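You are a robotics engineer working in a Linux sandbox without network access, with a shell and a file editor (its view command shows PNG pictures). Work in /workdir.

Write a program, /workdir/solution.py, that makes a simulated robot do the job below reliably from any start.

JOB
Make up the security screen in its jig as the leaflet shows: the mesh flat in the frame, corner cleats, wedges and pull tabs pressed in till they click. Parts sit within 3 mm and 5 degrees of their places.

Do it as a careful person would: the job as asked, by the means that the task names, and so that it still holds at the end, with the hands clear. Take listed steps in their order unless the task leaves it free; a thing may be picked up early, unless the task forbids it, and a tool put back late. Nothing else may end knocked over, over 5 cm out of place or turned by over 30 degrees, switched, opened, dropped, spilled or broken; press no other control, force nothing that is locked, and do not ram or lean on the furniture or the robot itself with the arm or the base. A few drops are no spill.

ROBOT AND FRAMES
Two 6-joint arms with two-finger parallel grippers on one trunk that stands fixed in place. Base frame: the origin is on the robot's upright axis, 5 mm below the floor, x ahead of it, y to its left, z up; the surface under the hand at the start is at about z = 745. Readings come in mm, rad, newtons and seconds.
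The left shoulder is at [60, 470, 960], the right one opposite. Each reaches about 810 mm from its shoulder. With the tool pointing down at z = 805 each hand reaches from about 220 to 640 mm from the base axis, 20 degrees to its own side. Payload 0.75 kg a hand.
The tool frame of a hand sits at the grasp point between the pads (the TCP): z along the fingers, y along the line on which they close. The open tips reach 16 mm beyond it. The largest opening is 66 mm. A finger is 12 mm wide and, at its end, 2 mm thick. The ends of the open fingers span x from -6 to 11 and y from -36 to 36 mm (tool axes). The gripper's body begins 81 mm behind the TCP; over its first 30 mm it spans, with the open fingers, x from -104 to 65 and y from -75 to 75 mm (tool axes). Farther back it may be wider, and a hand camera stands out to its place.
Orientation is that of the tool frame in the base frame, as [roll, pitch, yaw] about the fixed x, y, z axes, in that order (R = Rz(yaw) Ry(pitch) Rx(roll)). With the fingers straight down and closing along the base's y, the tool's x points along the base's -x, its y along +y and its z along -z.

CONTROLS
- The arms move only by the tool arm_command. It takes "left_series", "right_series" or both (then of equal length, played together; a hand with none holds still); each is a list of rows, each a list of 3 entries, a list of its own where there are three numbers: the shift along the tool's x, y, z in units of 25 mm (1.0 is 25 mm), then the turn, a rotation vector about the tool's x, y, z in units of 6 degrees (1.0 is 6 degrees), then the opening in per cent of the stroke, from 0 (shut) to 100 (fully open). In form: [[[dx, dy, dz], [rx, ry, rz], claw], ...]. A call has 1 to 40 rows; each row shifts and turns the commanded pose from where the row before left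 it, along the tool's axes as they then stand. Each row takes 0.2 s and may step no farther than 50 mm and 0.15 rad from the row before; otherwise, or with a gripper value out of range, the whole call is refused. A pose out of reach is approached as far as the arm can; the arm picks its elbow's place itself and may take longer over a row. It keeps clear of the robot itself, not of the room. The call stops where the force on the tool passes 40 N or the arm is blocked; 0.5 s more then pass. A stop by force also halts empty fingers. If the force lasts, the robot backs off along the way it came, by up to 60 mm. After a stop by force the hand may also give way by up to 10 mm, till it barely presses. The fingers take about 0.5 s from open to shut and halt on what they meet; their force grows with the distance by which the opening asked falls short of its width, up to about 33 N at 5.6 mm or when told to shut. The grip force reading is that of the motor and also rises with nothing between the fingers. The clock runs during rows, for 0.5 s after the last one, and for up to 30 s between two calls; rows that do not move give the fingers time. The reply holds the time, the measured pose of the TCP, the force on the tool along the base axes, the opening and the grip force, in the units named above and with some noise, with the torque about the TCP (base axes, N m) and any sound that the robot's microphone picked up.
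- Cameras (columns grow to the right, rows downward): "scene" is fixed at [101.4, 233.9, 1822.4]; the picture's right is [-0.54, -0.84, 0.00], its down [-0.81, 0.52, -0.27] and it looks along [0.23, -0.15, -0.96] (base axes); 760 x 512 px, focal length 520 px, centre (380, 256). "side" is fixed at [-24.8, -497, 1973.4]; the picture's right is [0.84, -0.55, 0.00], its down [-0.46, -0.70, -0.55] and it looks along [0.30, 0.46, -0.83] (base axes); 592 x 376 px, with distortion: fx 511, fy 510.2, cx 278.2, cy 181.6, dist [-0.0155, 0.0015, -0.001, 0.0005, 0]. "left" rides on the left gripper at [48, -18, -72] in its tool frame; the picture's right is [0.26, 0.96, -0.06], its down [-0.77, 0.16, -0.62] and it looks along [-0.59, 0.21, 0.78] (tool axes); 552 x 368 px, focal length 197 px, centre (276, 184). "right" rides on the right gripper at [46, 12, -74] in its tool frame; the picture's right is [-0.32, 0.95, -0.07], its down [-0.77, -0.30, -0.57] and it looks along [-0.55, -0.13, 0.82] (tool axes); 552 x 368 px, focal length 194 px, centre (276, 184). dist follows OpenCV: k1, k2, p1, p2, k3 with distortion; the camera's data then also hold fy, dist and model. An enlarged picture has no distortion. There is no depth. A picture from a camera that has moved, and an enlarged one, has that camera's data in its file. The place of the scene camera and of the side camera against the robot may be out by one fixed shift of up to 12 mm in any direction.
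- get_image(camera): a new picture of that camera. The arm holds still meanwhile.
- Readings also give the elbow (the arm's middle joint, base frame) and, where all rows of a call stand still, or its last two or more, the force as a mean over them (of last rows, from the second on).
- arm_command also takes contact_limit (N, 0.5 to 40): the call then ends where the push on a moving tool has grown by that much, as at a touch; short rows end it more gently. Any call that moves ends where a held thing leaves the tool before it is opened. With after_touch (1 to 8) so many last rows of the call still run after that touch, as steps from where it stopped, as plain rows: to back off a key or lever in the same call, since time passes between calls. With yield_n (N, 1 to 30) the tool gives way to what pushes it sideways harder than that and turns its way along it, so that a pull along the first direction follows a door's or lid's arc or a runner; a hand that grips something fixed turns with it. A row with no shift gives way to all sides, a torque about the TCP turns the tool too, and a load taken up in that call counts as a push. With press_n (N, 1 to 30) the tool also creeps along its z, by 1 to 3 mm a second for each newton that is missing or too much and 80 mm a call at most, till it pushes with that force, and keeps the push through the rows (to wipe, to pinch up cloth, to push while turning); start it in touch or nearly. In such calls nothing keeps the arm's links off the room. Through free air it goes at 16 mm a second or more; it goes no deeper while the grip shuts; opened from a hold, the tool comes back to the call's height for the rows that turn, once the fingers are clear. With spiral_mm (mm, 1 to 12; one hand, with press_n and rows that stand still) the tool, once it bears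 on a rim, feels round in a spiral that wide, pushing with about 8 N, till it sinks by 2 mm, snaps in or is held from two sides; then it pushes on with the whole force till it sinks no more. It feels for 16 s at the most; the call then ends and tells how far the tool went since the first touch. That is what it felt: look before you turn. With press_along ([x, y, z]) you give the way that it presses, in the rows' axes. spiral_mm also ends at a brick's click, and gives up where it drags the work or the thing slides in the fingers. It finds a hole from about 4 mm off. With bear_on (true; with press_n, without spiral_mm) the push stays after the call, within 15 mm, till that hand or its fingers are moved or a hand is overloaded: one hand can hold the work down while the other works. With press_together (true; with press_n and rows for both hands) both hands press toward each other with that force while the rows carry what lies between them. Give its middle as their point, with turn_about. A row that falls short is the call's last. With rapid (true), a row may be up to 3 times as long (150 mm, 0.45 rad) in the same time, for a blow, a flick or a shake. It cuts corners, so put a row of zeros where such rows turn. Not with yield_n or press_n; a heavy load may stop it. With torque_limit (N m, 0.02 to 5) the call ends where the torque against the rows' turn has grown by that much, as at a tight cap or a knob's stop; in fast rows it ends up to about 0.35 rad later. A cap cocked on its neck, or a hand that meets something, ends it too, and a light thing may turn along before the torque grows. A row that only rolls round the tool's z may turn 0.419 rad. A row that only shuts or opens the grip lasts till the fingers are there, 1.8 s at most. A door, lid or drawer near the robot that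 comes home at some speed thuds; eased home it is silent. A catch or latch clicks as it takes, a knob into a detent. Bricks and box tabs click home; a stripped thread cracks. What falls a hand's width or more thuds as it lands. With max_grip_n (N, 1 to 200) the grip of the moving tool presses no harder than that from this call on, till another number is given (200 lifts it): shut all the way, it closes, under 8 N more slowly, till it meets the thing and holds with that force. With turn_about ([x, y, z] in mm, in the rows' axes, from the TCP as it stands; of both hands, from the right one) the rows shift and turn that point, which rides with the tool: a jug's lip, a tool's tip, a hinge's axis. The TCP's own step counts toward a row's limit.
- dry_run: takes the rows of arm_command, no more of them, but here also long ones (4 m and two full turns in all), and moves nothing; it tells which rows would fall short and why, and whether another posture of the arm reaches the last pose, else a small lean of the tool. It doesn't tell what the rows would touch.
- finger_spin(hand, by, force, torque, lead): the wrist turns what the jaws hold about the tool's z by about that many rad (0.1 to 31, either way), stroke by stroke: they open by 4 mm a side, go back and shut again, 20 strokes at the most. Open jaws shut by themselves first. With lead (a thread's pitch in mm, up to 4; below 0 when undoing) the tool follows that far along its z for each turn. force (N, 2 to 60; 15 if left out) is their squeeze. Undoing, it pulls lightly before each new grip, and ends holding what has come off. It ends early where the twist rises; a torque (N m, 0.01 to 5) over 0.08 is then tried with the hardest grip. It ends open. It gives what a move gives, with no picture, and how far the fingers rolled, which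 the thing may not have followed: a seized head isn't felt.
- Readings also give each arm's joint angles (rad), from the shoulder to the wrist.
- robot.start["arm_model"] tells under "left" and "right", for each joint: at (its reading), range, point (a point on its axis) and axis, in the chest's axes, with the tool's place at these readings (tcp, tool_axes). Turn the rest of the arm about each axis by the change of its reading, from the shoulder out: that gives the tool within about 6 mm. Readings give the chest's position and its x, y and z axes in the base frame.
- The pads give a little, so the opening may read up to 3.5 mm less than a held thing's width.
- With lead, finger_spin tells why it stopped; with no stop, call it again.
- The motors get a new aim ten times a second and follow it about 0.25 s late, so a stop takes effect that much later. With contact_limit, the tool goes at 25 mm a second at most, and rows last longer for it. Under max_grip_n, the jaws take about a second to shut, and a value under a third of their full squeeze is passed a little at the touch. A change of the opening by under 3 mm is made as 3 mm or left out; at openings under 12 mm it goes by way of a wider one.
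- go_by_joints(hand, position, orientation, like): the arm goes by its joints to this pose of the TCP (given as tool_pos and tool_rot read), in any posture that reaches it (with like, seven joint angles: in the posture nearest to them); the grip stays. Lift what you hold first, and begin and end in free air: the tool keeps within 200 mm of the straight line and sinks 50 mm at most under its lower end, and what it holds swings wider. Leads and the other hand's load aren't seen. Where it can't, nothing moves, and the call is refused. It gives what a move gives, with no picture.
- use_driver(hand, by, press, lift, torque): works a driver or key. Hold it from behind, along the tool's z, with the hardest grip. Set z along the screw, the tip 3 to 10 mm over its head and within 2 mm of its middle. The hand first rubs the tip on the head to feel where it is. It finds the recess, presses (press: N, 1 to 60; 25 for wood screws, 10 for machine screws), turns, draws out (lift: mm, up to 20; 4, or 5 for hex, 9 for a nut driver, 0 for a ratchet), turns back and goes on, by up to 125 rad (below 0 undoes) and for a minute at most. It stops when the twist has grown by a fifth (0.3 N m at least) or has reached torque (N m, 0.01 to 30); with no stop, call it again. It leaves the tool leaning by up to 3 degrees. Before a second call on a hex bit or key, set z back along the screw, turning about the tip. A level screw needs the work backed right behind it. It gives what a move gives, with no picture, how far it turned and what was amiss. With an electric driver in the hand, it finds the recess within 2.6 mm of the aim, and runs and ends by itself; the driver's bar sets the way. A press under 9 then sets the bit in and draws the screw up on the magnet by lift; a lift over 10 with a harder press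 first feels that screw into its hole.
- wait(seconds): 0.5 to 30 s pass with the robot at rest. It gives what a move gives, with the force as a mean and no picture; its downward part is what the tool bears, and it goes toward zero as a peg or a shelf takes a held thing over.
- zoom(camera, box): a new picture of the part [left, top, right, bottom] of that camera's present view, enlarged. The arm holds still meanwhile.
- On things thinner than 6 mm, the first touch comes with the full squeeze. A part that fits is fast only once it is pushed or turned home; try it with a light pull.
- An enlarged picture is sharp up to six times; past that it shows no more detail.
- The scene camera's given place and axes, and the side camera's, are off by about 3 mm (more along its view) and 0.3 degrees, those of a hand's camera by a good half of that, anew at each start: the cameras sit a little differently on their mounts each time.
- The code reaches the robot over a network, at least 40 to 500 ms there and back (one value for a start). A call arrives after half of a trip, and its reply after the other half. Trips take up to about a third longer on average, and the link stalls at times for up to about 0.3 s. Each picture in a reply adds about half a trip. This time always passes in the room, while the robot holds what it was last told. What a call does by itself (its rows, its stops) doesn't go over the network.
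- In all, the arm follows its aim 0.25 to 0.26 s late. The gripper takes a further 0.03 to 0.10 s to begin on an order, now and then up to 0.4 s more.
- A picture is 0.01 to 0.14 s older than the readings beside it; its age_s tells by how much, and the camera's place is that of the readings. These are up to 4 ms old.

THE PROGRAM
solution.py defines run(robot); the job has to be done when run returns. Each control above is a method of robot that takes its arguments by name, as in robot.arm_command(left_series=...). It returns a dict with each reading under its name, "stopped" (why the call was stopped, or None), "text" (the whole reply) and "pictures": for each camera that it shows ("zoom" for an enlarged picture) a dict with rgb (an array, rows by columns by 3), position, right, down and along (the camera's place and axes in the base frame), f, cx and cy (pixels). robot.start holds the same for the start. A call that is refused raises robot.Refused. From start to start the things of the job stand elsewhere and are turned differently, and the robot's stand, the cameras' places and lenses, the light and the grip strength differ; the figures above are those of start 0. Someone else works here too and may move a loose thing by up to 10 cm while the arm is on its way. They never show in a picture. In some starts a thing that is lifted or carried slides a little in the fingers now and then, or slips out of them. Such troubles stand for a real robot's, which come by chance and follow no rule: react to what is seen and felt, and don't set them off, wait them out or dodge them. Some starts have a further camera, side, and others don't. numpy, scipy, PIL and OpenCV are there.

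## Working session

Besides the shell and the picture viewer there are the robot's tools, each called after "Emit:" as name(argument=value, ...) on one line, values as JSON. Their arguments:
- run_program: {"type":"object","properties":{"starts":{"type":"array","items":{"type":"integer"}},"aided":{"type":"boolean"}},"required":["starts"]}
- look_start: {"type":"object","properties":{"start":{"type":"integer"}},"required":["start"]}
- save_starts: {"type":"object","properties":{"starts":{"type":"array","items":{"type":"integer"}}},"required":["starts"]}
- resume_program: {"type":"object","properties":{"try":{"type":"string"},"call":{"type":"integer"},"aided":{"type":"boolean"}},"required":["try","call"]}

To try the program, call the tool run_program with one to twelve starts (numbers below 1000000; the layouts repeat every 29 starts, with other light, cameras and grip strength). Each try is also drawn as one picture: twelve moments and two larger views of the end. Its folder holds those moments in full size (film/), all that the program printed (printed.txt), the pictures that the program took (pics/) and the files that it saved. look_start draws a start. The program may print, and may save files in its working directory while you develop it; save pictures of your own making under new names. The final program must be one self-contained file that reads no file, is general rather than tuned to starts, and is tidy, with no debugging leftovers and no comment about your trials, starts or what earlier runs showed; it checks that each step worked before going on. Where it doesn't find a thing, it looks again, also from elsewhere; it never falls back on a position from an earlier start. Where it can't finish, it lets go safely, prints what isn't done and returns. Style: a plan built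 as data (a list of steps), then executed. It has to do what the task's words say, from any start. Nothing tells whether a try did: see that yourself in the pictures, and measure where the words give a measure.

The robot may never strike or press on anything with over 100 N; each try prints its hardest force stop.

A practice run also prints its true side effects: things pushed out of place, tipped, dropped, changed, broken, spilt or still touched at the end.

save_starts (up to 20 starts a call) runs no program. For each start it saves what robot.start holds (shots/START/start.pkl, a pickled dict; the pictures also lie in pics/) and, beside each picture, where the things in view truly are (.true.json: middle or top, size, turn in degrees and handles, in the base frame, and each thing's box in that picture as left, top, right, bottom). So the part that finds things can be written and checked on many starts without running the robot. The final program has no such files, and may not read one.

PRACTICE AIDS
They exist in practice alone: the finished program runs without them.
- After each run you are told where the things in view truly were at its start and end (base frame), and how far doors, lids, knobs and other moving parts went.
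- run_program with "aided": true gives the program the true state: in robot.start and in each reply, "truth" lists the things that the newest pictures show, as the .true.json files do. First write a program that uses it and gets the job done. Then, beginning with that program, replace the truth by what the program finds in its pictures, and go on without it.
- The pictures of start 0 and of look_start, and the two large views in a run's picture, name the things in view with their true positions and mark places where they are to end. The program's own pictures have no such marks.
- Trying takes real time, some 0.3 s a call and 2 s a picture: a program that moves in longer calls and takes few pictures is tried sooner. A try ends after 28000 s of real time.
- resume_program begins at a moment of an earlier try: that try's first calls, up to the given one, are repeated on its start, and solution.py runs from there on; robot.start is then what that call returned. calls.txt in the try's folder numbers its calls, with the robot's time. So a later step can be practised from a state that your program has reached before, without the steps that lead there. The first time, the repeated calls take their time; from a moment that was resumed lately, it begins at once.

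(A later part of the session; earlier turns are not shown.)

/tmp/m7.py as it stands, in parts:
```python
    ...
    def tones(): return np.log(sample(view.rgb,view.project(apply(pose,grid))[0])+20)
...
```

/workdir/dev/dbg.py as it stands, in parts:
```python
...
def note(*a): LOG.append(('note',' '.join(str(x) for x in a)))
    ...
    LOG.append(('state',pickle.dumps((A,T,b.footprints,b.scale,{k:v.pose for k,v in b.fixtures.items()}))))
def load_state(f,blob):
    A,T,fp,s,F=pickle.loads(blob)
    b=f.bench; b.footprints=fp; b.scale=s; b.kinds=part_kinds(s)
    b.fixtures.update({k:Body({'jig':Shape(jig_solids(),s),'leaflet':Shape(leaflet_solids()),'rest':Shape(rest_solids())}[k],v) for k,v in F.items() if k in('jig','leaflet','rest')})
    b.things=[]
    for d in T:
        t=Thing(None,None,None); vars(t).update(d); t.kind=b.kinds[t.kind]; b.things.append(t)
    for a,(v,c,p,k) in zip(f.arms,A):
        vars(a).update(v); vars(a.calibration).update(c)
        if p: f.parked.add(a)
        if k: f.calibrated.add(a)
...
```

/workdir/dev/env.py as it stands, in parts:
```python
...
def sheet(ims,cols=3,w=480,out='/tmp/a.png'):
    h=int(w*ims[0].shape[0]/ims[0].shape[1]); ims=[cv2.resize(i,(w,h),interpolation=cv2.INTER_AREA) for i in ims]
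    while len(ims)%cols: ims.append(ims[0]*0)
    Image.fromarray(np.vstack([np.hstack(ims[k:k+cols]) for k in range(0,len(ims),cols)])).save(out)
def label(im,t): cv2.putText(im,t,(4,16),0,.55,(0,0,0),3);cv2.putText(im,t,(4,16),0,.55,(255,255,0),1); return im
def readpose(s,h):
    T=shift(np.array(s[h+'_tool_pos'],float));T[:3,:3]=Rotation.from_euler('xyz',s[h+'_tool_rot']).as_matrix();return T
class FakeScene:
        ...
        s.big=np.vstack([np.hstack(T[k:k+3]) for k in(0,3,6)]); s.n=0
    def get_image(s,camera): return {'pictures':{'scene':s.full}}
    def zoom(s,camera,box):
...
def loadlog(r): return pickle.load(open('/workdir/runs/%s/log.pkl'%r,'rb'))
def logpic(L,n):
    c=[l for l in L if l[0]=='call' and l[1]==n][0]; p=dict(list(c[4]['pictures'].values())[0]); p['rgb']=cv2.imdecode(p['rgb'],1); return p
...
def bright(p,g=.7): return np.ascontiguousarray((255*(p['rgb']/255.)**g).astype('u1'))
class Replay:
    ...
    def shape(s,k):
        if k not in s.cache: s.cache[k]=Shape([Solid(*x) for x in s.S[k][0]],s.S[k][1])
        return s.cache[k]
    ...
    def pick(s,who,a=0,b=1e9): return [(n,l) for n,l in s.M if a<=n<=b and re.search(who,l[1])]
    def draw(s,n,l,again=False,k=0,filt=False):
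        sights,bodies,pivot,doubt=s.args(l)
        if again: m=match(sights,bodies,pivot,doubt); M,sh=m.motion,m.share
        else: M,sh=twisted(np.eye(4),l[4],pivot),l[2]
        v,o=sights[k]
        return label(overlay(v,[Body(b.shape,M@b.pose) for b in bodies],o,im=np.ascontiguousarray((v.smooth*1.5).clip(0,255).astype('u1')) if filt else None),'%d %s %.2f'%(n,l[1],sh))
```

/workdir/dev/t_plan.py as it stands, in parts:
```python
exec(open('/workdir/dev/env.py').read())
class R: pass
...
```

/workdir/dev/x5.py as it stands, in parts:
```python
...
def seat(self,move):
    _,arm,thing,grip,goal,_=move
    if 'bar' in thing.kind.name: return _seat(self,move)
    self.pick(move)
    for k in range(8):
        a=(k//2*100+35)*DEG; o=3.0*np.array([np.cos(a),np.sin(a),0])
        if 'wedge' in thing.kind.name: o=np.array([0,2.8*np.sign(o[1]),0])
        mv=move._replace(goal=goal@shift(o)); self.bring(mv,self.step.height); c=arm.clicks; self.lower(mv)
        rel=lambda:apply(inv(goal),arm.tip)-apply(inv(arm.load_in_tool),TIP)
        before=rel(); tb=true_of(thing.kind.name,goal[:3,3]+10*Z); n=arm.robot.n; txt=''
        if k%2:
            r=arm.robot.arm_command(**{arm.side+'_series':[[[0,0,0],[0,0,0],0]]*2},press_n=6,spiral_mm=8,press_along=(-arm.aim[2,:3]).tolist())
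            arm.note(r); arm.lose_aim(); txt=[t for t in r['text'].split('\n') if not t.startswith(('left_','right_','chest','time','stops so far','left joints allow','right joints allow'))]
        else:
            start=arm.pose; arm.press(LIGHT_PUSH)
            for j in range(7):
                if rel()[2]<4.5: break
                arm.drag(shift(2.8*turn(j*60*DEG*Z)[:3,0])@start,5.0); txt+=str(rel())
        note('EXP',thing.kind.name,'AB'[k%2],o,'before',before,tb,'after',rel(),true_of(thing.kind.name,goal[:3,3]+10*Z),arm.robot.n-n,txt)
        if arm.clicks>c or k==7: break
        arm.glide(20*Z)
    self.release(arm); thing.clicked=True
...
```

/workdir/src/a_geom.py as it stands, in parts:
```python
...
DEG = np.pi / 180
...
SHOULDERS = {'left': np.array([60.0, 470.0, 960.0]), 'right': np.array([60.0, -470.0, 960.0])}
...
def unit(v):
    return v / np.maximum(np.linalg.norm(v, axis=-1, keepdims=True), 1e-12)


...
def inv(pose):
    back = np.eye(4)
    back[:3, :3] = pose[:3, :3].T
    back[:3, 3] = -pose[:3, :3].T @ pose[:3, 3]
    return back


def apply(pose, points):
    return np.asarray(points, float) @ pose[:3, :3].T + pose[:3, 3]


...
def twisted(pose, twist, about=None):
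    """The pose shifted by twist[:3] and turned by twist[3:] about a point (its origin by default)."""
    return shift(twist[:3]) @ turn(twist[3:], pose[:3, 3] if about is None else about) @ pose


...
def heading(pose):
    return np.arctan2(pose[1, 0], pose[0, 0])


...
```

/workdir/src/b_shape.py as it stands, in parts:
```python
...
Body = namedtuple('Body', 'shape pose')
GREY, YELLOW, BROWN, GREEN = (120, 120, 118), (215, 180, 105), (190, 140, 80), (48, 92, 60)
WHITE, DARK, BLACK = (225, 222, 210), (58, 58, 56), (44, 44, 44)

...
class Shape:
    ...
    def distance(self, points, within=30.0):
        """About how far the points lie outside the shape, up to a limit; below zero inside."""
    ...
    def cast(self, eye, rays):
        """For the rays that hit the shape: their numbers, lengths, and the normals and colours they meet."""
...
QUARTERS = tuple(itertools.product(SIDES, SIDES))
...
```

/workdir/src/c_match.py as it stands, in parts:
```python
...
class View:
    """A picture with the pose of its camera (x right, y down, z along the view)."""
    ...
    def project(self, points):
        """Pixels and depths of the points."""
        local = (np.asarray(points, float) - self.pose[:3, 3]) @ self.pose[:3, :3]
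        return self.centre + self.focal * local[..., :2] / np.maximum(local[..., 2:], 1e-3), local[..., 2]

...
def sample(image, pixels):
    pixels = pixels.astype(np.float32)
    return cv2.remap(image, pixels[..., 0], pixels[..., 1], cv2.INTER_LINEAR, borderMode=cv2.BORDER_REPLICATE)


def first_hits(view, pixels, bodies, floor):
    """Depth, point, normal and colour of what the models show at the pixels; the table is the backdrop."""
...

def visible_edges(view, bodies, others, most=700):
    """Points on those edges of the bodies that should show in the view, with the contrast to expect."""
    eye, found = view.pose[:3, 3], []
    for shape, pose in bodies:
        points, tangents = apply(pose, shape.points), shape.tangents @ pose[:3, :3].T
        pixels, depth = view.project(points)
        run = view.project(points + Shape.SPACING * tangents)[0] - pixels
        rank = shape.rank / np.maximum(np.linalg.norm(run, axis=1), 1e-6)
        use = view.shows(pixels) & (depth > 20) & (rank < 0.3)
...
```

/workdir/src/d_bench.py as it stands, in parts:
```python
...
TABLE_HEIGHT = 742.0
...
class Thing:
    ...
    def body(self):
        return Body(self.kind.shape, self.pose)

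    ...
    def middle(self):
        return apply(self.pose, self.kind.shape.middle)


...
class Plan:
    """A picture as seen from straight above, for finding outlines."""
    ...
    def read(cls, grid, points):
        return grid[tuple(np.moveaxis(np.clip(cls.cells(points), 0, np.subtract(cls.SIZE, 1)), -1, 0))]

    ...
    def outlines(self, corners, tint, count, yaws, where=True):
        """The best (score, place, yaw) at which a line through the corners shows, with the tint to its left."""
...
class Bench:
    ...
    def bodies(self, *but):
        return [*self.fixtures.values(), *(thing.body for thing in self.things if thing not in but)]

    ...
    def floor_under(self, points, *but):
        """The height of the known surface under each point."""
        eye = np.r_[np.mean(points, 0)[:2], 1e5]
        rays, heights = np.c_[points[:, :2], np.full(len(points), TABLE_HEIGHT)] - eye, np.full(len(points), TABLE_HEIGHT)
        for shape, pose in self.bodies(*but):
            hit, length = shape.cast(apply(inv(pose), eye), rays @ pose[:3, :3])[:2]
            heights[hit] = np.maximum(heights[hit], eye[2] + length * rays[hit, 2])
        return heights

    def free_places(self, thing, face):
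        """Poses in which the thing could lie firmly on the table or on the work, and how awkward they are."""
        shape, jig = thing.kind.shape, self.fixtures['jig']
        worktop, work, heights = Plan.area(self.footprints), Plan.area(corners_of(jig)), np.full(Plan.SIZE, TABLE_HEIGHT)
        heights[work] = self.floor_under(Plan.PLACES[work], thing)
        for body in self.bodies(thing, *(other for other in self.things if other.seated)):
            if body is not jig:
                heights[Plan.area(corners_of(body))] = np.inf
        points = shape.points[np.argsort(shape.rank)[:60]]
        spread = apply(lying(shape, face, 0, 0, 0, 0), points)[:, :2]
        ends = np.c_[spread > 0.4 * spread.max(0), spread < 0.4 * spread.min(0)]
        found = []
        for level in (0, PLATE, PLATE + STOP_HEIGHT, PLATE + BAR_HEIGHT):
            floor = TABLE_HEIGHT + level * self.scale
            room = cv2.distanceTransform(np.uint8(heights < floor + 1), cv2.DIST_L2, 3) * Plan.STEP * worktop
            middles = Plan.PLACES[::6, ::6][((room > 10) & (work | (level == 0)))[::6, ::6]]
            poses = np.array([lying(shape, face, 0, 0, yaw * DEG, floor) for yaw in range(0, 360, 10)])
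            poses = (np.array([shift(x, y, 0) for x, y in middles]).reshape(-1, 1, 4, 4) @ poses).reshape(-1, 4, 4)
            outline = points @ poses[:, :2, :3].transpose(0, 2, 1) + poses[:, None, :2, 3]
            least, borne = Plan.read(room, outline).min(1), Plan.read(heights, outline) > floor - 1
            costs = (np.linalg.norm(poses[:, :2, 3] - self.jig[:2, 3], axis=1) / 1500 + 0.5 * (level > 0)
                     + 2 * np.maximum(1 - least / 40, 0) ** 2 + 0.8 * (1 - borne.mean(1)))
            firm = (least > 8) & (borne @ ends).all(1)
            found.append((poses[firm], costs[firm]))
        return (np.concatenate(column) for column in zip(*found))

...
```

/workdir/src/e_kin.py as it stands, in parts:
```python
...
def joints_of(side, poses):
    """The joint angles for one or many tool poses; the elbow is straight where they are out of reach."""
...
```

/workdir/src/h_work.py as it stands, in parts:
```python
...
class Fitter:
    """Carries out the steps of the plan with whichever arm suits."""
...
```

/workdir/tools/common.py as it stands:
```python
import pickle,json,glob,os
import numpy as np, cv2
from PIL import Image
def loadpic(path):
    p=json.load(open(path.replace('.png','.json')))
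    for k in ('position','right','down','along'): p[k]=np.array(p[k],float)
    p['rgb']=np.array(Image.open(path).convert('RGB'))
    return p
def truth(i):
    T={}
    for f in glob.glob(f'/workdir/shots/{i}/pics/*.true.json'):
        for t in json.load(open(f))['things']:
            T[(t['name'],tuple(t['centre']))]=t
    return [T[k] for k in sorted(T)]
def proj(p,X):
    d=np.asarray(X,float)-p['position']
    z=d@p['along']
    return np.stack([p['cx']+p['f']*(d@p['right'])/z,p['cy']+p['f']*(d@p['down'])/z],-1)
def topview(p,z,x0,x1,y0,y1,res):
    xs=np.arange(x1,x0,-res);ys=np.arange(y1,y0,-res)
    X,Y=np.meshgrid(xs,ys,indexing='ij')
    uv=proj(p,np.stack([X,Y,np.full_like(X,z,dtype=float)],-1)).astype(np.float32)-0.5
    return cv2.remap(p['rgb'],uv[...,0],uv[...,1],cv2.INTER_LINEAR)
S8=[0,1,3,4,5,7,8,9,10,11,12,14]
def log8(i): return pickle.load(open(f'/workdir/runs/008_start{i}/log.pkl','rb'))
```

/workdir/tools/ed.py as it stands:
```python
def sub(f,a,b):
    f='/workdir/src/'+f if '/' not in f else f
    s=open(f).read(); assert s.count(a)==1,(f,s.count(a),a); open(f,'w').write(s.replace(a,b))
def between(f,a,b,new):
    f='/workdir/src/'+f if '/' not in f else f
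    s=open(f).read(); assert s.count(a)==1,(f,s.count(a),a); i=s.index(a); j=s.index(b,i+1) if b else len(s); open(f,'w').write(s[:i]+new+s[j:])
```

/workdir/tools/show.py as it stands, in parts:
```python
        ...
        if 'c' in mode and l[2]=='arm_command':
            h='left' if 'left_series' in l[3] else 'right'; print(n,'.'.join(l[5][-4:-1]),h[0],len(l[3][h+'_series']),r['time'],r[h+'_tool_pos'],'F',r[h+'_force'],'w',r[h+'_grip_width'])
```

```bash
cd /workdir && cat > /tmp/g1.py <<'E'
exec(open('/workdir/dev/env.py').read())
import collections
rows=collections.defaultdict(list)
for r in sorted(glob.glob('runs/019_start*')):
    L=loadlog(r[5:]); last=None; prev=None; per=collections.defaultdict(list)
    for l in L:
        if l[0]=='call' and l[2]=='arm_command' and isinstance(l[4],dict): prev,last=last,l
        if l[0]=='move' and l[1].startswith('glide'):
            v=[np.array(x.split(),float) for x in re.findall(r'\[(.*?)\]',l[1].replace('-',' -'))]
            if v[0][2]>-5 or abs(v[0][:2]).max()>.1: continue
            side='left' if 'left_series' in last[3] else 'right'; p=np.array(last[4][side+'_tool_pos']); u=unit((p-SHOULDERS[side])*(1,1,0)); t=np.cross(Z,u)
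            who='lower' if 'lower' in last[5] else 'pick' if 'pick' in last[5] else 'touch'
            dq=(joints_of(side,readpose(last[4],side))-joints_of(side,readpose(prev[4],side)))*1000
            row=[v[1][:3]@u,v[1][:3]@t,v[1][2],dq[0],dq[3],dq[5]]; rows[who,side].append(row); per[side].append(row)
    print(r[5:],{s:np.median(x,0)[:3].round(1).tolist() for s,x in per.items()})
for k,x in rows.items(): x=np.array(x); print(k,len(x),'mean',x.mean(0),'sd',x.std(0))
E
python3 /tmp/g1.py
```

```text
019_start0 {'left': [-0.0, 0.2, 0.8], 'right': [-0.1, 0.1, 0.5]}
019_start1 {'left': [-0.6, 0.2, 0.4], 'right': [0.1, 0.4, 2.0]}
019_start10 {'left': [0.1, 0.4, 1.2], 'right': [0.2, 0.2, 2.6]}
019_start12 {'left': [-0.2, 0.4, 0.8], 'right': [-0.5, 0.3, 1.6]}
019_start13 {'left': [0.3, 0.0, 1.0], 'right': [0.3, 0.3, 2.8]}
019_start2 {'left': [-0.6, 0.1, 0.6], 'right': [0.3, -0.1, 0.8]}
019_start3 {'left': [0.3, 0.2, 0.8], 'right': [0.5, 0.3, 1.6]}
019_start5 {'left': [-0.5, 0.1, 0.5], 'right': [0.3, 0.3, 1.7]}
019_start6 {'left': [0.1, 0.6, 2.7]}
019_start8 {'left': [0.1, 0.1, 2.3], 'right': [0.4, 0.1, 1.6]}
('pick', 'left') 83 mean [-0.51  0.23  0.43  0.75 -5.18  6.43] sd [ 1.14  0.48  2.38  1.18 19.23 24.02]
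('lower', 'left') 80 mean [0.34 0.26 3.22 0.38 0.06 0.86] sd [ 0.81  0.51  3.51  1.18 13.31 16.05]
('touch', 'left') 21 mean [ 0.79  0.41  3.58  0.48  2.49 -1.1 ] sd [ 2.39  0.56  3.14  0.58 24.07 23.61]
('touch', 'right') 125 mean [ 0.3   0.24  2.88  0.15  2.01 -2.76] sd [0.57 0.47 1.27 0.71 6.64 9.21]
('pick', 'right') 78 mean [-0.24  0.19  0.21  0.23 -4.26  6.39] sd [ 1.01  0.44  1.4   0.83 15.77 17.98]
('lower', 'right') 74 mean [ 0.72  0.36  4.4   0.67 -2.09  2.69] sd [ 1.16  0.61  2.91  1.17 12.47 13.67]
```

```bash
cd /workdir && cat > tools/low.py <<'E'
import pickle,sys,glob,re
for r in sorted(glob.glob('/workdir/runs/%s_start*'%sys.argv[1]),key=lambda s:int(s.split('start')[-1])):
    out=''; n=0
    for l in pickle.load(open(r+'/log.pkl','rb')):
        if l[0]=='call': n=l[1]
        if l[0]!='note': continue
        t=l[1].split()
        if t[0]=='STEP': out+=' %s@%d:'%(t[1],n)
        elif t[0]=='lower':
            v=[float(x) for x in re.findall(r'-?[\d.]+',l[1])]; out+='v' if v[2]<4.5 else '(%.0f,%.0f,%.0f)'%tuple(v[:3])
        elif t[0]=='press' and (t[2]=='True' or float(t[1])>7): out+='*' if t[2]=='True' else 'o'
        elif t[0]=='!' and t[1] in('seat','relay','haul','spread','inspect','watch_sheet'): out+='!'+('S' if 'slipped' in l[1] else 'M' if 'missed' in l[1] else 'L' if 'where it was' in l[1] and 'sent' not in l[1] else 'K' if 'stopped' in l[1] or 'sent' in l[1] else '')
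        else: out+={'pick':'p','relay':'_','haul':'~','touch':'t'}.get(t[0],'')
    print(r.split('start')[-1]+':',out[:int(sys.argv[2]) if len(sys.argv)>2 else 420].replace('-0,','0,').replace('t~','~'),n)
E
python3 tools/low.py 019 330
```

```text
0:  0@0:pv 1@70:pv 2@93:pv 3@120:pv 4@142:pvot* 5@185:pvot* 6@226:pv* 7@253:p(1,1,6)* 8@279:~~~ 9@362:pv_pvo!Lpv_p(-1,0,16)!Kvp!Kvp!Kv 702
1:  0@0:pv 1@65:p!Spv 2@106:pv 3@133:pv_pvpvpvpvpvp(1,2,5)pvpvpvpvpvpvpvpvpv 532
2:  0@0:!Lpv 1@70:pv 2@95:pv 3@132:pv 4@178:pv* 5@209:pvot* 6@260:pv* 7@298:pv* 8@326: 439
3:  0@0:pv 1@57:pv 2@79:pv 3@112:pv 4@144:pv* 5@183:p(3,-2,8)(2,-1,8)(0,-1,6)ot* 6@272:pvot* 7@317:pvot* 8@359:~ 9@407:pv* 10@437:pv* 11@461:pv* 12@492:pv_pv* 13@534:p(2,-1,8)(1,0,6)* 14@575:p(4,-3,7)v* 618
5:  0@0:pv_pv 1@114:pv_pv 2@172:pv 3@211:pv_pv 4@256:p(-2,-1,7)(0,-1,6)ototot* 5@356:p(1,-2,7)v* 6@407:pvot* 7@464:pv* 8@501:~~ 9@562:pv* 10@606:pv* 11@631:pv* 12@659:pvo!L!Lp!S!M!L!M!M!L!M!K!M 1068
6:  0@0:pv 1@83:pv 2@111:!Mp!Sp!K!M!Lp(-1,1,6)p(-2,1,5)p(-2,1,5)p(-3,1,5) 765
8:  0@0:pv 1@96:pv 2@124:pv 3@176:pv_pv 4@232:pv* 5@288:p(2,-2,7)(0,-1,6)(1,-1,6)(1,-2,7)!vp(0,-4,6)(4,-4,9)(0,-3,6)ot* 6@478:pvot* 7@522:pv* 8@554:~~ 9@638:pv_pvot* 10@712:pv* 11@738:pv_!Mpv_!Mpv* 12@879:p(2,4,5)_p(-3,0,13)(-2,1,12)(-1,0,13)(-1,1,13)!v!M!L!M!M!M!M!M!M!M!Mpv_!M!M 1456
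10:  0@0:pv_pv 1@106:pv 2@147:!Lpv 3@187:~pv_pv 4@244:p(-1,2,13)(-1,0,9)(-1,1,9)(-1,0,8)!vpvot* 5@368:pv* 6@397:pvot* 7@435:p(1,3,6)v* 8@477:~~~~~~~~~~~~~~~~~~~~~~~~~~~~~~~~~~~~~~~~~~~~~~~~~~~~~~~~~~~~~~~~~~~~~~~~~~~~~~~~~~~~~~~~~~~~~~~~ 2201
12:  0@0:pv 1@63:pv 2@95:pv 3@128:pv_pv 4@198:pvot* 5@255:p(0,-1,6)* 6@293:pv* 7@325:pv* 8@362:~~~ 9@434:pv* 10@478:!Mpv_!M!Mpv_p(4,-2,11)(4,-4,11)(2,-3,11)(4,-5,11)!v!M~~~!L 884
13:  0@0:pv 1@83:pv 2@108:pv 3@163:pv_pv 4@220:pvot* 5@280:p(-1,-1,6)(1,0,7)(1,-1,7)(2,-3,9)!vpv* 6@421:pvot* 7@466:pvot* 8@506:~~~~ 9@616:pv* 10@669:pv* 11@693:pv* 12@736:!K!K!K!L!K 830
```

```bash
cd /workdir && python3 - <<'E'
exec(open('/workdir/dev/env.py').read())
ims=[]
for r,n0 in(('019_start13',693),('018_start11',1),('019_start2',326),('019_start8',738)):
    L=loadlog(r); n=[l[1] for l in L if l[0]=='call' and l[1]>=n0 and l[2]=='get_image' and l[3]['camera']=='scene'][0]
    v=View(logpic(L,n)); P=np.moveaxis(np.indices((400,560)),0,-1)*-1.7+(860,250)
    im=sample(v.rgb,v.project(np.dstack([P,np.full(P.shape[:2],752)]))[0]); ims.append(label(np.ascontiguousarray((255*(im/255)**.7).astype('u1')),r))
sheet(ims,2,560)
E
```

```text
(no output)
```

View /tmp/a.png

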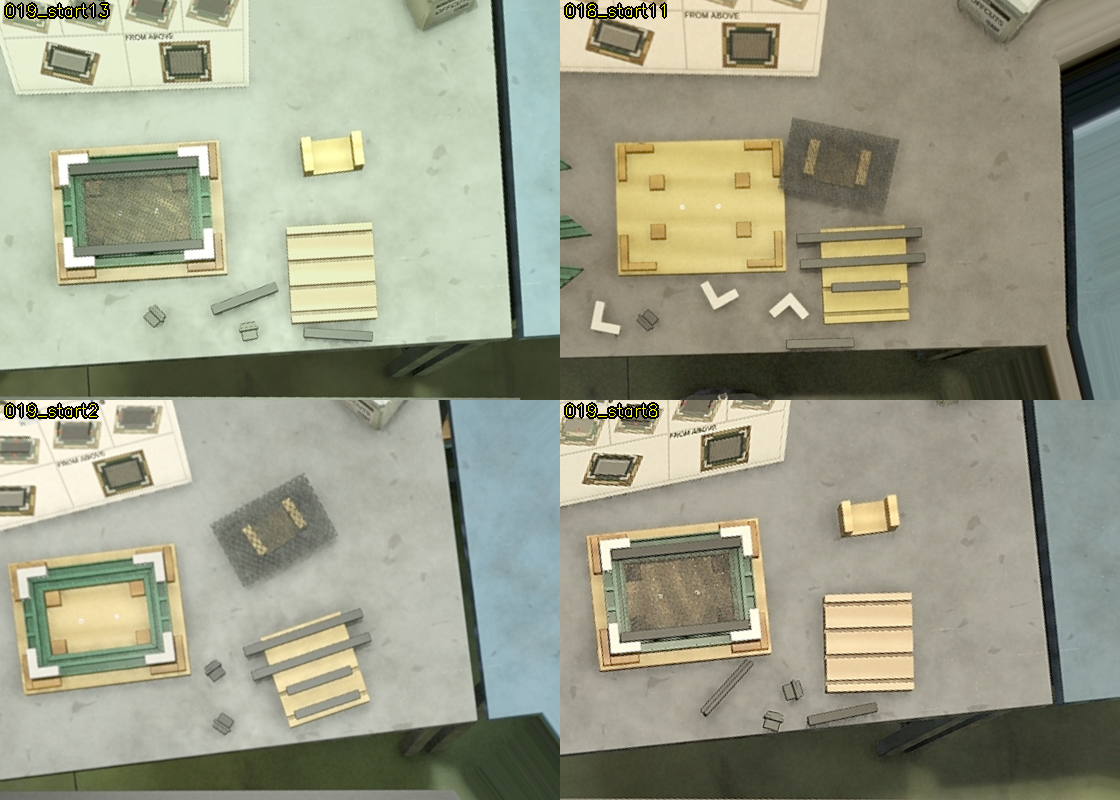

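```bash
cd /workdir && cat >> dev/env.py <<'E'
class Dummy: pass
def state_at(r,n,L=None):
    """Fitter as saved at the last step end before call n."""
    L=L or loadlog(r); k=0; blob=None
    for l in L:
        if l[0]=='call': k=l[1]
        if l[0]=='state' and k<=n: blob=l[1]
    rb=Dummy(); rb.start=dict([l[1] for l in L if l[0]=='start'][0]); rb.start['pictures']={k:{**p,'rgb':cv2.imdecode(p['rgb'],1)} for k,p in rb.start['pictures'].items()}
    f=Fitter(rb); src=open('/workdir/dev/dbg.py').read(); exec(src[src.index('def load_state'):src.index('RESUME=')],globals()); load_state(f,blob); return f
def scenes(L): return [l[1] for l in L if l[0]=='call' and l[2]=='get_image' and l[3]['camera']=='scene']
E
python3 - <<'E'
exec(open('/workdir/dev/env.py').read())
L=loadlog('019_start13'); f=state_at('',693,L); b=f.bench
print([(t.kind.name,t.middle.round().tolist()) for t in b.things if not t.seated])
n=[s for s in scenes(L) if s>=693][0]; plan=Plan(View(logpic(L,n))); k=b.kinds['short wedge']
for t in b.things:
    if t.seated or t.kind.name=='board': plan.note(t)
for s,p,y in plan.outlines(k.outline,k.tint,6,(0,np.pi)): print('%.2f'%s,p,round(y/DEG))
R=Replay('019_start13')
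for n,l in R.pick('examine',693,708):
    p=l[5][1][0][1]
    if l[2]>.5: print(n,'%.2f %d sc %d'%(l[2],l[3],l[6]),l[5][2].round(),round(np.degrees(np.arccos(p[2,2]))))
E
```

```text
[('board', [395.0, -313.0, 750.0]), ('short wedge', [353.0, -165.0, 750.0]), ('short wedge', [320.0, -304.0, 750.0]), ('tab', [323.0, -12.0, 749.0]), ('tab', [298.0, -173.0, 749.0])]
0.92 [ 352.5 -165. ] 111
0.72 [ 837.5 -507.5] 115
0.67 [ 257.5 -452.5] 121
0.66 [752.5 495. ] 111
0.65 [750.  527.5] 88
0.63 [765. 480.] 121
```

```bash
cd /workdir && python3 - <<'E'
exec(open('/workdir/dev/env.py').read())
ims=[]
for r,spots in(('019_start8',[((327,-228),0,40),((372,-32),0,40),((348,126),990,1004),((348,124),1015,1044)]),('019_start12',[((593,-145),0,40)]),('019_start13',[((353,-165),0,50)])):
    R=Replay(r)
    for p,a,b in spots:
        M=[(n,l) for n,l in R.pick('examine',a,b) if np.linalg.norm(l[5][2][:2]-p)<12 and 7<R.shape(l[5][1][0][0]).high[1]<9.5]
        if not M: print('none',p); continue
        n=max(M,key=lambda m:m[1][6])[0]; M=[m for m in M if m[0]==n]
        print(r,p,n,['%d: %.2f sc%d'%(np.degrees(np.arccos(l[5][1][0][1][2,2])),l[2],l[6]) for _,l in M])
        im=bright(logpic(R.L,n)); ims.append(label(np.ascontiguousarray(im[56:456,180:580]),'%s %d'%(r[-2:],n)))
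sheet(ims,3,400)
E
```

```text
019_start8 (327, -228) 29 ['0: 0.53 sc65', '49: 0.47 sc51', '49: 0.51 sc51', '90: 0.29 sc-4', '90: 0.57 sc89', '180: 0.32 sc8']
019_start8 (372, -32) 30 ['0: 0.81 sc119', '49: 0.51 sc60', '49: 0.52 sc60', '90: 0.77 sc132', '90: 0.80 sc166', '180: 0.59 sc94']
019_start8 (348, 126) 992 ['0: 0.71 sc118', '49: 0.88 sc181', '49: 0.54 sc61', '90: 0.53 sc93', '90: 0.52 sc72', '180: 0.50 sc70']
019_start8 (348, 124) 1019 ['0: 0.55 sc71', '49: 0.56 sc78', '49: 0.51 sc52', '90: 0.56 sc104', '90: 0.53 sc74', '180: 0.38 sc27']
019_start12 (593, -145) 14 ['0: 0.56 sc92', '49: 0.81 sc193', '49: 0.53 sc71', '90: 0.50 sc87', '90: 0.48 sc73', '180: 0.39 sc32']
019_start13 (353, -165) 16 ['0: 0.53 sc66', '49: 0.50 sc60', '49: 0.46 sc40', '90: 0.30 sc-1', '90: 0.44 sc46', '180: 0.32 sc8']
```

View /tmp/a.png

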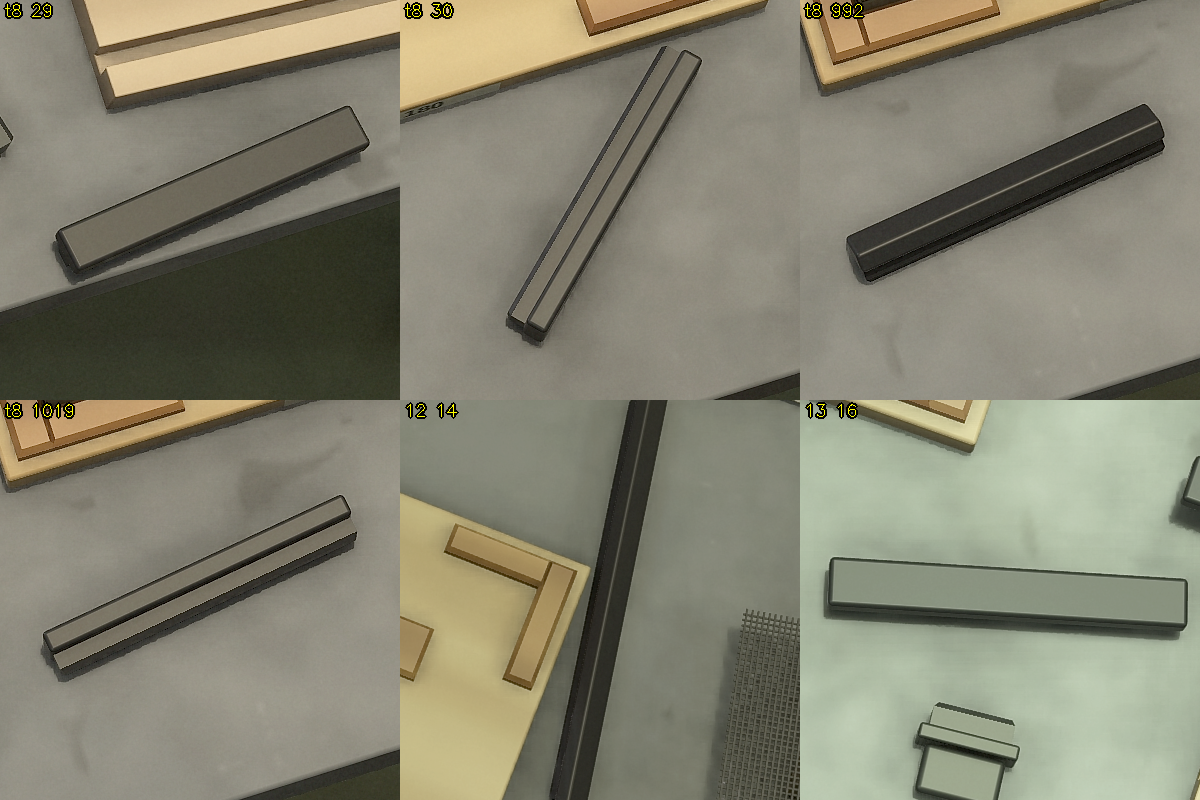

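```bash
cd /workdir && python3 - <<'E'
exec(open('/workdir/dev/env.py').read())
ims=[]
for r,n,k in(('019_start13',16,0),('019_start8',1019,3)):
    R=Replay(r); n,l=R.pick('examine',n,n)[k]; ims.append(np.ascontiguousarray(R.draw(n,l)[140:380,180:580]))
sheet(ims,2,750)
E
```

```text
(no output)
```

View /tmp/a.png

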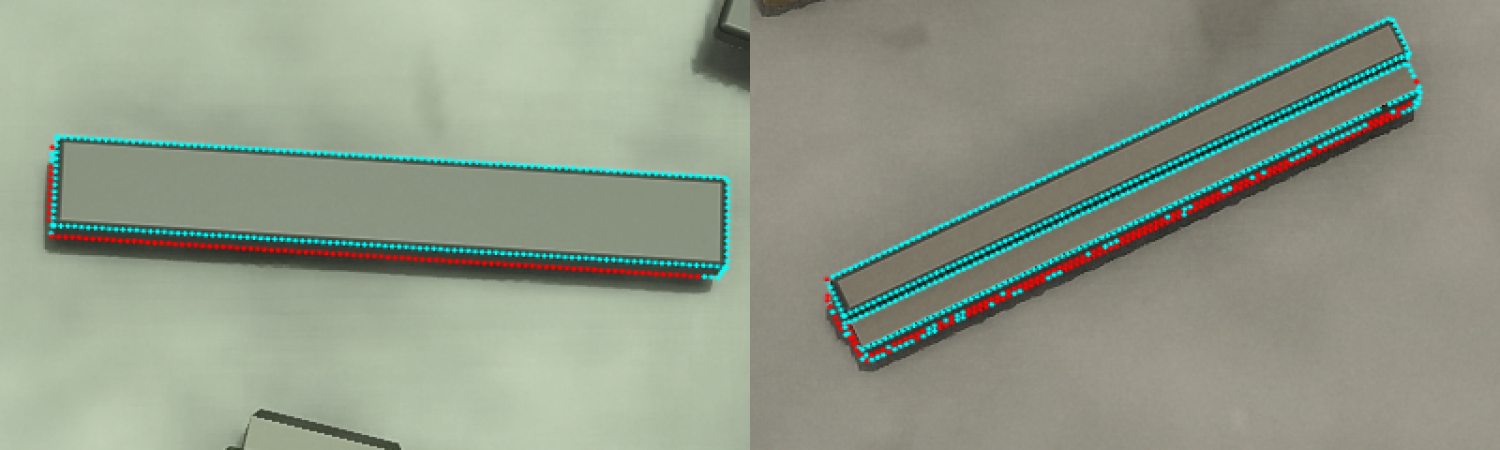

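```bash
cd /workdir && python3 - <<'E'
exec(open('tools/ed.py').read())
sub('c_match.py','''def visible_edges(''','''def heights_under(points, bodies, floor):
    """The height of the topmost of the bodies at the place of each point."""
    eye = np.r_[np.mean(points, 0)[:2], 1e5]
    heights = np.full(len(points), float(floor))
    rays = np.c_[points[:, :2], heights] - eye
    for shape, pose in bodies:
        hit, length = shape.cast(apply(inv(pose), eye), rays @ pose[:3, :3])[:2]
        heights[hit] = np.maximum(heights[hit], eye[2] + length * rays[hit, 2])
    return heights


def likeness(view, body, others, floor):
    """How well the picture correlates, in and around the body, with a drawing of the models lit from above.

    Dark plastic mirrors that light in its level faces, but not in their rounded rims.
    """
    pixels, depth = view.project(apply(body.pose, body.shape.corners))
    rim = 4 * view.focal / max(depth.mean(), 40) * np.array(QUARTERS)
    hull = cv2.convexHull(np.int32(np.clip(pixels[:, None] + rim, -1e4, 1e4)).reshape(-1, 2))
    pixels = np.argwhere(cv2.fillConvexPoly(np.zeros(view.rgb.shape[:2], np.uint8), hull, 1))[:, ::-1]
    if len(pixels) < 100:
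        return 0.0
    pixels = np.random.default_rng(0).permutation(pixels)[:2500]
    _, spots, normals, colours = first_hits(view, pixels, [body, *others], floor)
    light = np.maximum(normals[:, 2], 0) * (heights_under(spots, [body, *others], floor) < spots[:, 2] + 1)
    inset = body.shape.distance(apply(inv(body.pose), spots - 1.5 * Z))
    colours[(colours == DARK).all(1) & (light > 0.97) & (np.abs(inset + 0.5) > 0.5)] = SHEEN
    drawn, seen = colours * (0.35 + 0.65 * light[:, None] ** 2), view.smooth[pixels[:, 1], pixels[:, 0]]
    drawn, seen = (np.log(rgb + 20) - np.log(rgb + 20).mean(0) for rgb in (drawn, seen))
    drawn, seen = (unit((tones - 0.6 * tones.mean(1, keepdims=True)).ravel()) for tones in (drawn, seen))
    return drawn @ seen


def visible_edges(''')
sub('b_shape.py',"WHITE, DARK, BLACK = (225, 222, 210), (58, 58, 56), (44, 44, 44)","WHITE, DARK, BLACK, SHEEN = (225, 222, 210), (58, 58, 56), (44, 44, 44), (92, 92, 90)")
between('d_bench.py','''        """The height of the known surface under each point."""''','    def free_places','''        return heights_under(points, self.bodies(*but), TABLE_HEIGHT)

''')
E
cat > dev/t_like.py <<'E'
exec(open('/workdir/dev/env.py').read())
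NAMES={'long bar':'long frame bar','short bar':'short frame bar','long wedge':'long mesh wedge','short wedge':'short mesh wedge','cleat':'corner cleat','tab':'pull tab'}
rows=[]
for r in sys.argv[2:]:
    R=Replay(r); f=state_at(r,9999,R.L); K=f.bench.kinds; TR={l[1]:l[4].get('truth',[]) for l in R.L if l[0]=='call' and l[2]=='zoom' and isinstance(l[4],dict)}
    out=[]; seen=set(); cache={}
    for n,l in R.pick('examine'):
        if n not in TR: continue
        sh=R.shape(l[5][1][0][0]); kind=[k for k in K.values() if np.allclose(k.shape.high,sh.high)][0]
        if kind.name not in NAMES: continue
        key=(kind.name,tuple((l[5][1][0][1][:3].ravel()/np.tile([.2,.2,.2,8],3)).round()),round(l[2],1))
        if key in seen or l[2]<.3: continue
        seen.add(key)
        if n not in cache: cache={n:View(logpic(R.L,n))}
        pose=twisted(np.eye(4),l[4],l[5][2])@l[5][1][0][1].astype(float); body=Body(sh,pose)
        out.append(dict(run=r,n=n,kind=kind.name,share=l[2],count=l[3],score=l[6],like=likeness(cache[n],body,R.B(l[5][0][0][3]),TABLE_HEIGHT),mid=apply(pose,sh.middle),yaw=heading(pose)/DEG,tilt=np.degrees(np.arccos(np.clip(pose[2,2],-1,1))),T=[t for t in TR[n] if t['name']==NAMES[kind.name]]))
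    D=[o['mid']-min((t['centre'] for t in o['T']),key=lambda c:np.linalg.norm(o['mid']-c)) for o in out if o['T'] and o['like']>.6]
    off=np.median([d for d in D if np.linalg.norm(d)<30],0)
    for o in out:
        near=[t for t in o['T'] if np.linalg.norm((o['mid']-off-t['centre'])[:2])<(14 if o['kind']=='cleat' else 8)]
        o['cls']='phantom' if not near else 'true' if abs(near[0]['tilt']-o['tilt'])<20 else 'face'
    rows+=out
pickle.dump(rows,open(sys.argv[1],'wb'))
E
(python3 dev/t_like.py /tmp/l1.pkl 019_start{0,1,2,3,5,6} 018_start{4,7} & python3 dev/t_like.py /tmp/l2.pkl 019_start{8,12,13} 018_start{9,11,14} 020_start13; wait)
cat > dev/t_like2.py <<'E'
import pickle,numpy as np,collections
np.set_printoptions(precision=2,suppress=True,linewidth=200)
rows=pickle.load(open('/tmp/l1.pkl','rb'))+pickle.load(open('/tmp/l2.pkl','rb'))
G=collections.defaultdict(list)
for o in rows: G[o['run'],o['n']].append(o)
for name,key in(('score',lambda o:o['score']),('like',lambda o:o['like']),('both',lambda o:o['like']+.5*o['share'])):
    print(name,collections.Counter((max(g,key=key)['kind']) for g in G.values() if max(g,key=key)['cls']=='face' and any(o['cls']=='true' for o in g)))
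B=[max(g,key=key) for g in G.values()]
for k in sorted({o['kind'] for o in B}):
    for q in('share','like'):
        t=np.sort([o[q] for o in B if o['kind']==k and o['cls']=='true']); p=np.sort([o[q] for o in B if o['kind']==k and o['cls']=='phantom'])
        print(k,q,len(t),'true low',t[:5],'med %.2f'%np.median(t),len(p),'phantom high',p[-6:])
E
python3 dev/t_like2.py
```

```text
Traceback (most recent call last):
  File "/workdir/dev/t_like.py", line 5, in <module>
    R=Replay(r); f=state_at(r,9999,R.L); K=f.bench.kinds; TR={l[1]:l[4].get('truth',[]) for l in R.L if l[0]=='call' and l[2]=='zoom' and isinstance(l[4],dict)}
                   ~~~~~~~~^^^^^^^^^^^^
  File "<string>", line 81, in state_at
  File "<string>", line 2, in load_state
TypeError: a bytes-like object is required, not 'NoneType'
Traceback (most recent call last):
  File "/workdir/dev/t_like2.py", line 3, in <module>
    rows=pickle.load(open('/tmp/l1.pkl','rb'))+pickle.load(open('/tmp/l2.pkl','rb'))
                     ~~~~^^^^^^^^^^^^^^^^^^^^
FileNotFoundError: [Errno 2] No such file or directory: '/tmp/l1.pkl'
```

```bash
cd /workdir && python3 dev/t_like.py /tmp/l1.pkl 019_start{0,1,2,3,5,6} 018_start4; python3 dev/t_like2.py
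```

```text
score Counter({'short wedge': 4})
like Counter({'short wedge': 4, 'long wedge': 1})
both Counter({'short wedge': 4})
cleat share 58 true low [0.77 0.79 0.79 0.79 0.8 ] med 0.84 0 phantom high []
cleat like 58 true low [0.81 0.82 0.82 0.84 0.84] med 0.88 0 phantom high []
long bar share 34 true low [0.67 0.67 0.7  0.72 0.74] med 0.85 7 phantom high [0.57 0.57 0.6  0.61 0.62 0.69]
long bar like 34 true low [0.71 0.73 0.73 0.75 0.76] med 0.84 7 phantom high [0.56 0.59 0.6  0.63 0.66 0.69]
long wedge share 33 true low [0.57 0.62 0.69 0.7  0.7 ] med 0.78 159 phantom high [0.67 0.67 0.68 0.71 0.74 0.75]
long wedge like 33 true low [0.71 0.71 0.73 0.74 0.74] med 0.81 159 phantom high [0.83 0.84 0.84 0.84 0.85 0.85]
short bar share 56 true low [0.32 0.33 0.33 0.35 0.35] med 0.67 54 phantom high [0.53 0.53 0.58 0.58 0.61 0.64]
short bar like 56 true low [0.33 0.34 0.34 0.39 0.39] med 0.65 54 phantom high [0.6  0.61 0.61 0.61 0.62 0.64]
short wedge share 34 true low [0.53 0.53 0.53 0.53 0.53] med 0.74 151 phantom high [0.7  0.71 0.71 0.75 0.79 0.79]
short wedge like 34 true low [0.56 0.58 0.61 0.72 0.72] med 0.79 151 phantom high [0.75 0.75 0.75 0.75 0.76 0.77]
tab share 31 true low [0.46 0.65 0.65 0.67 0.67] med 0.72 133 phantom high [0.52 0.53 0.54 0.54 0.55 0.57]
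tab like 31 true low [0.32 0.6  0.61 0.61 0.62] med 0.70 133 phantom high [0.54 0.65 0.65 0.66 0.71 0.75]
```

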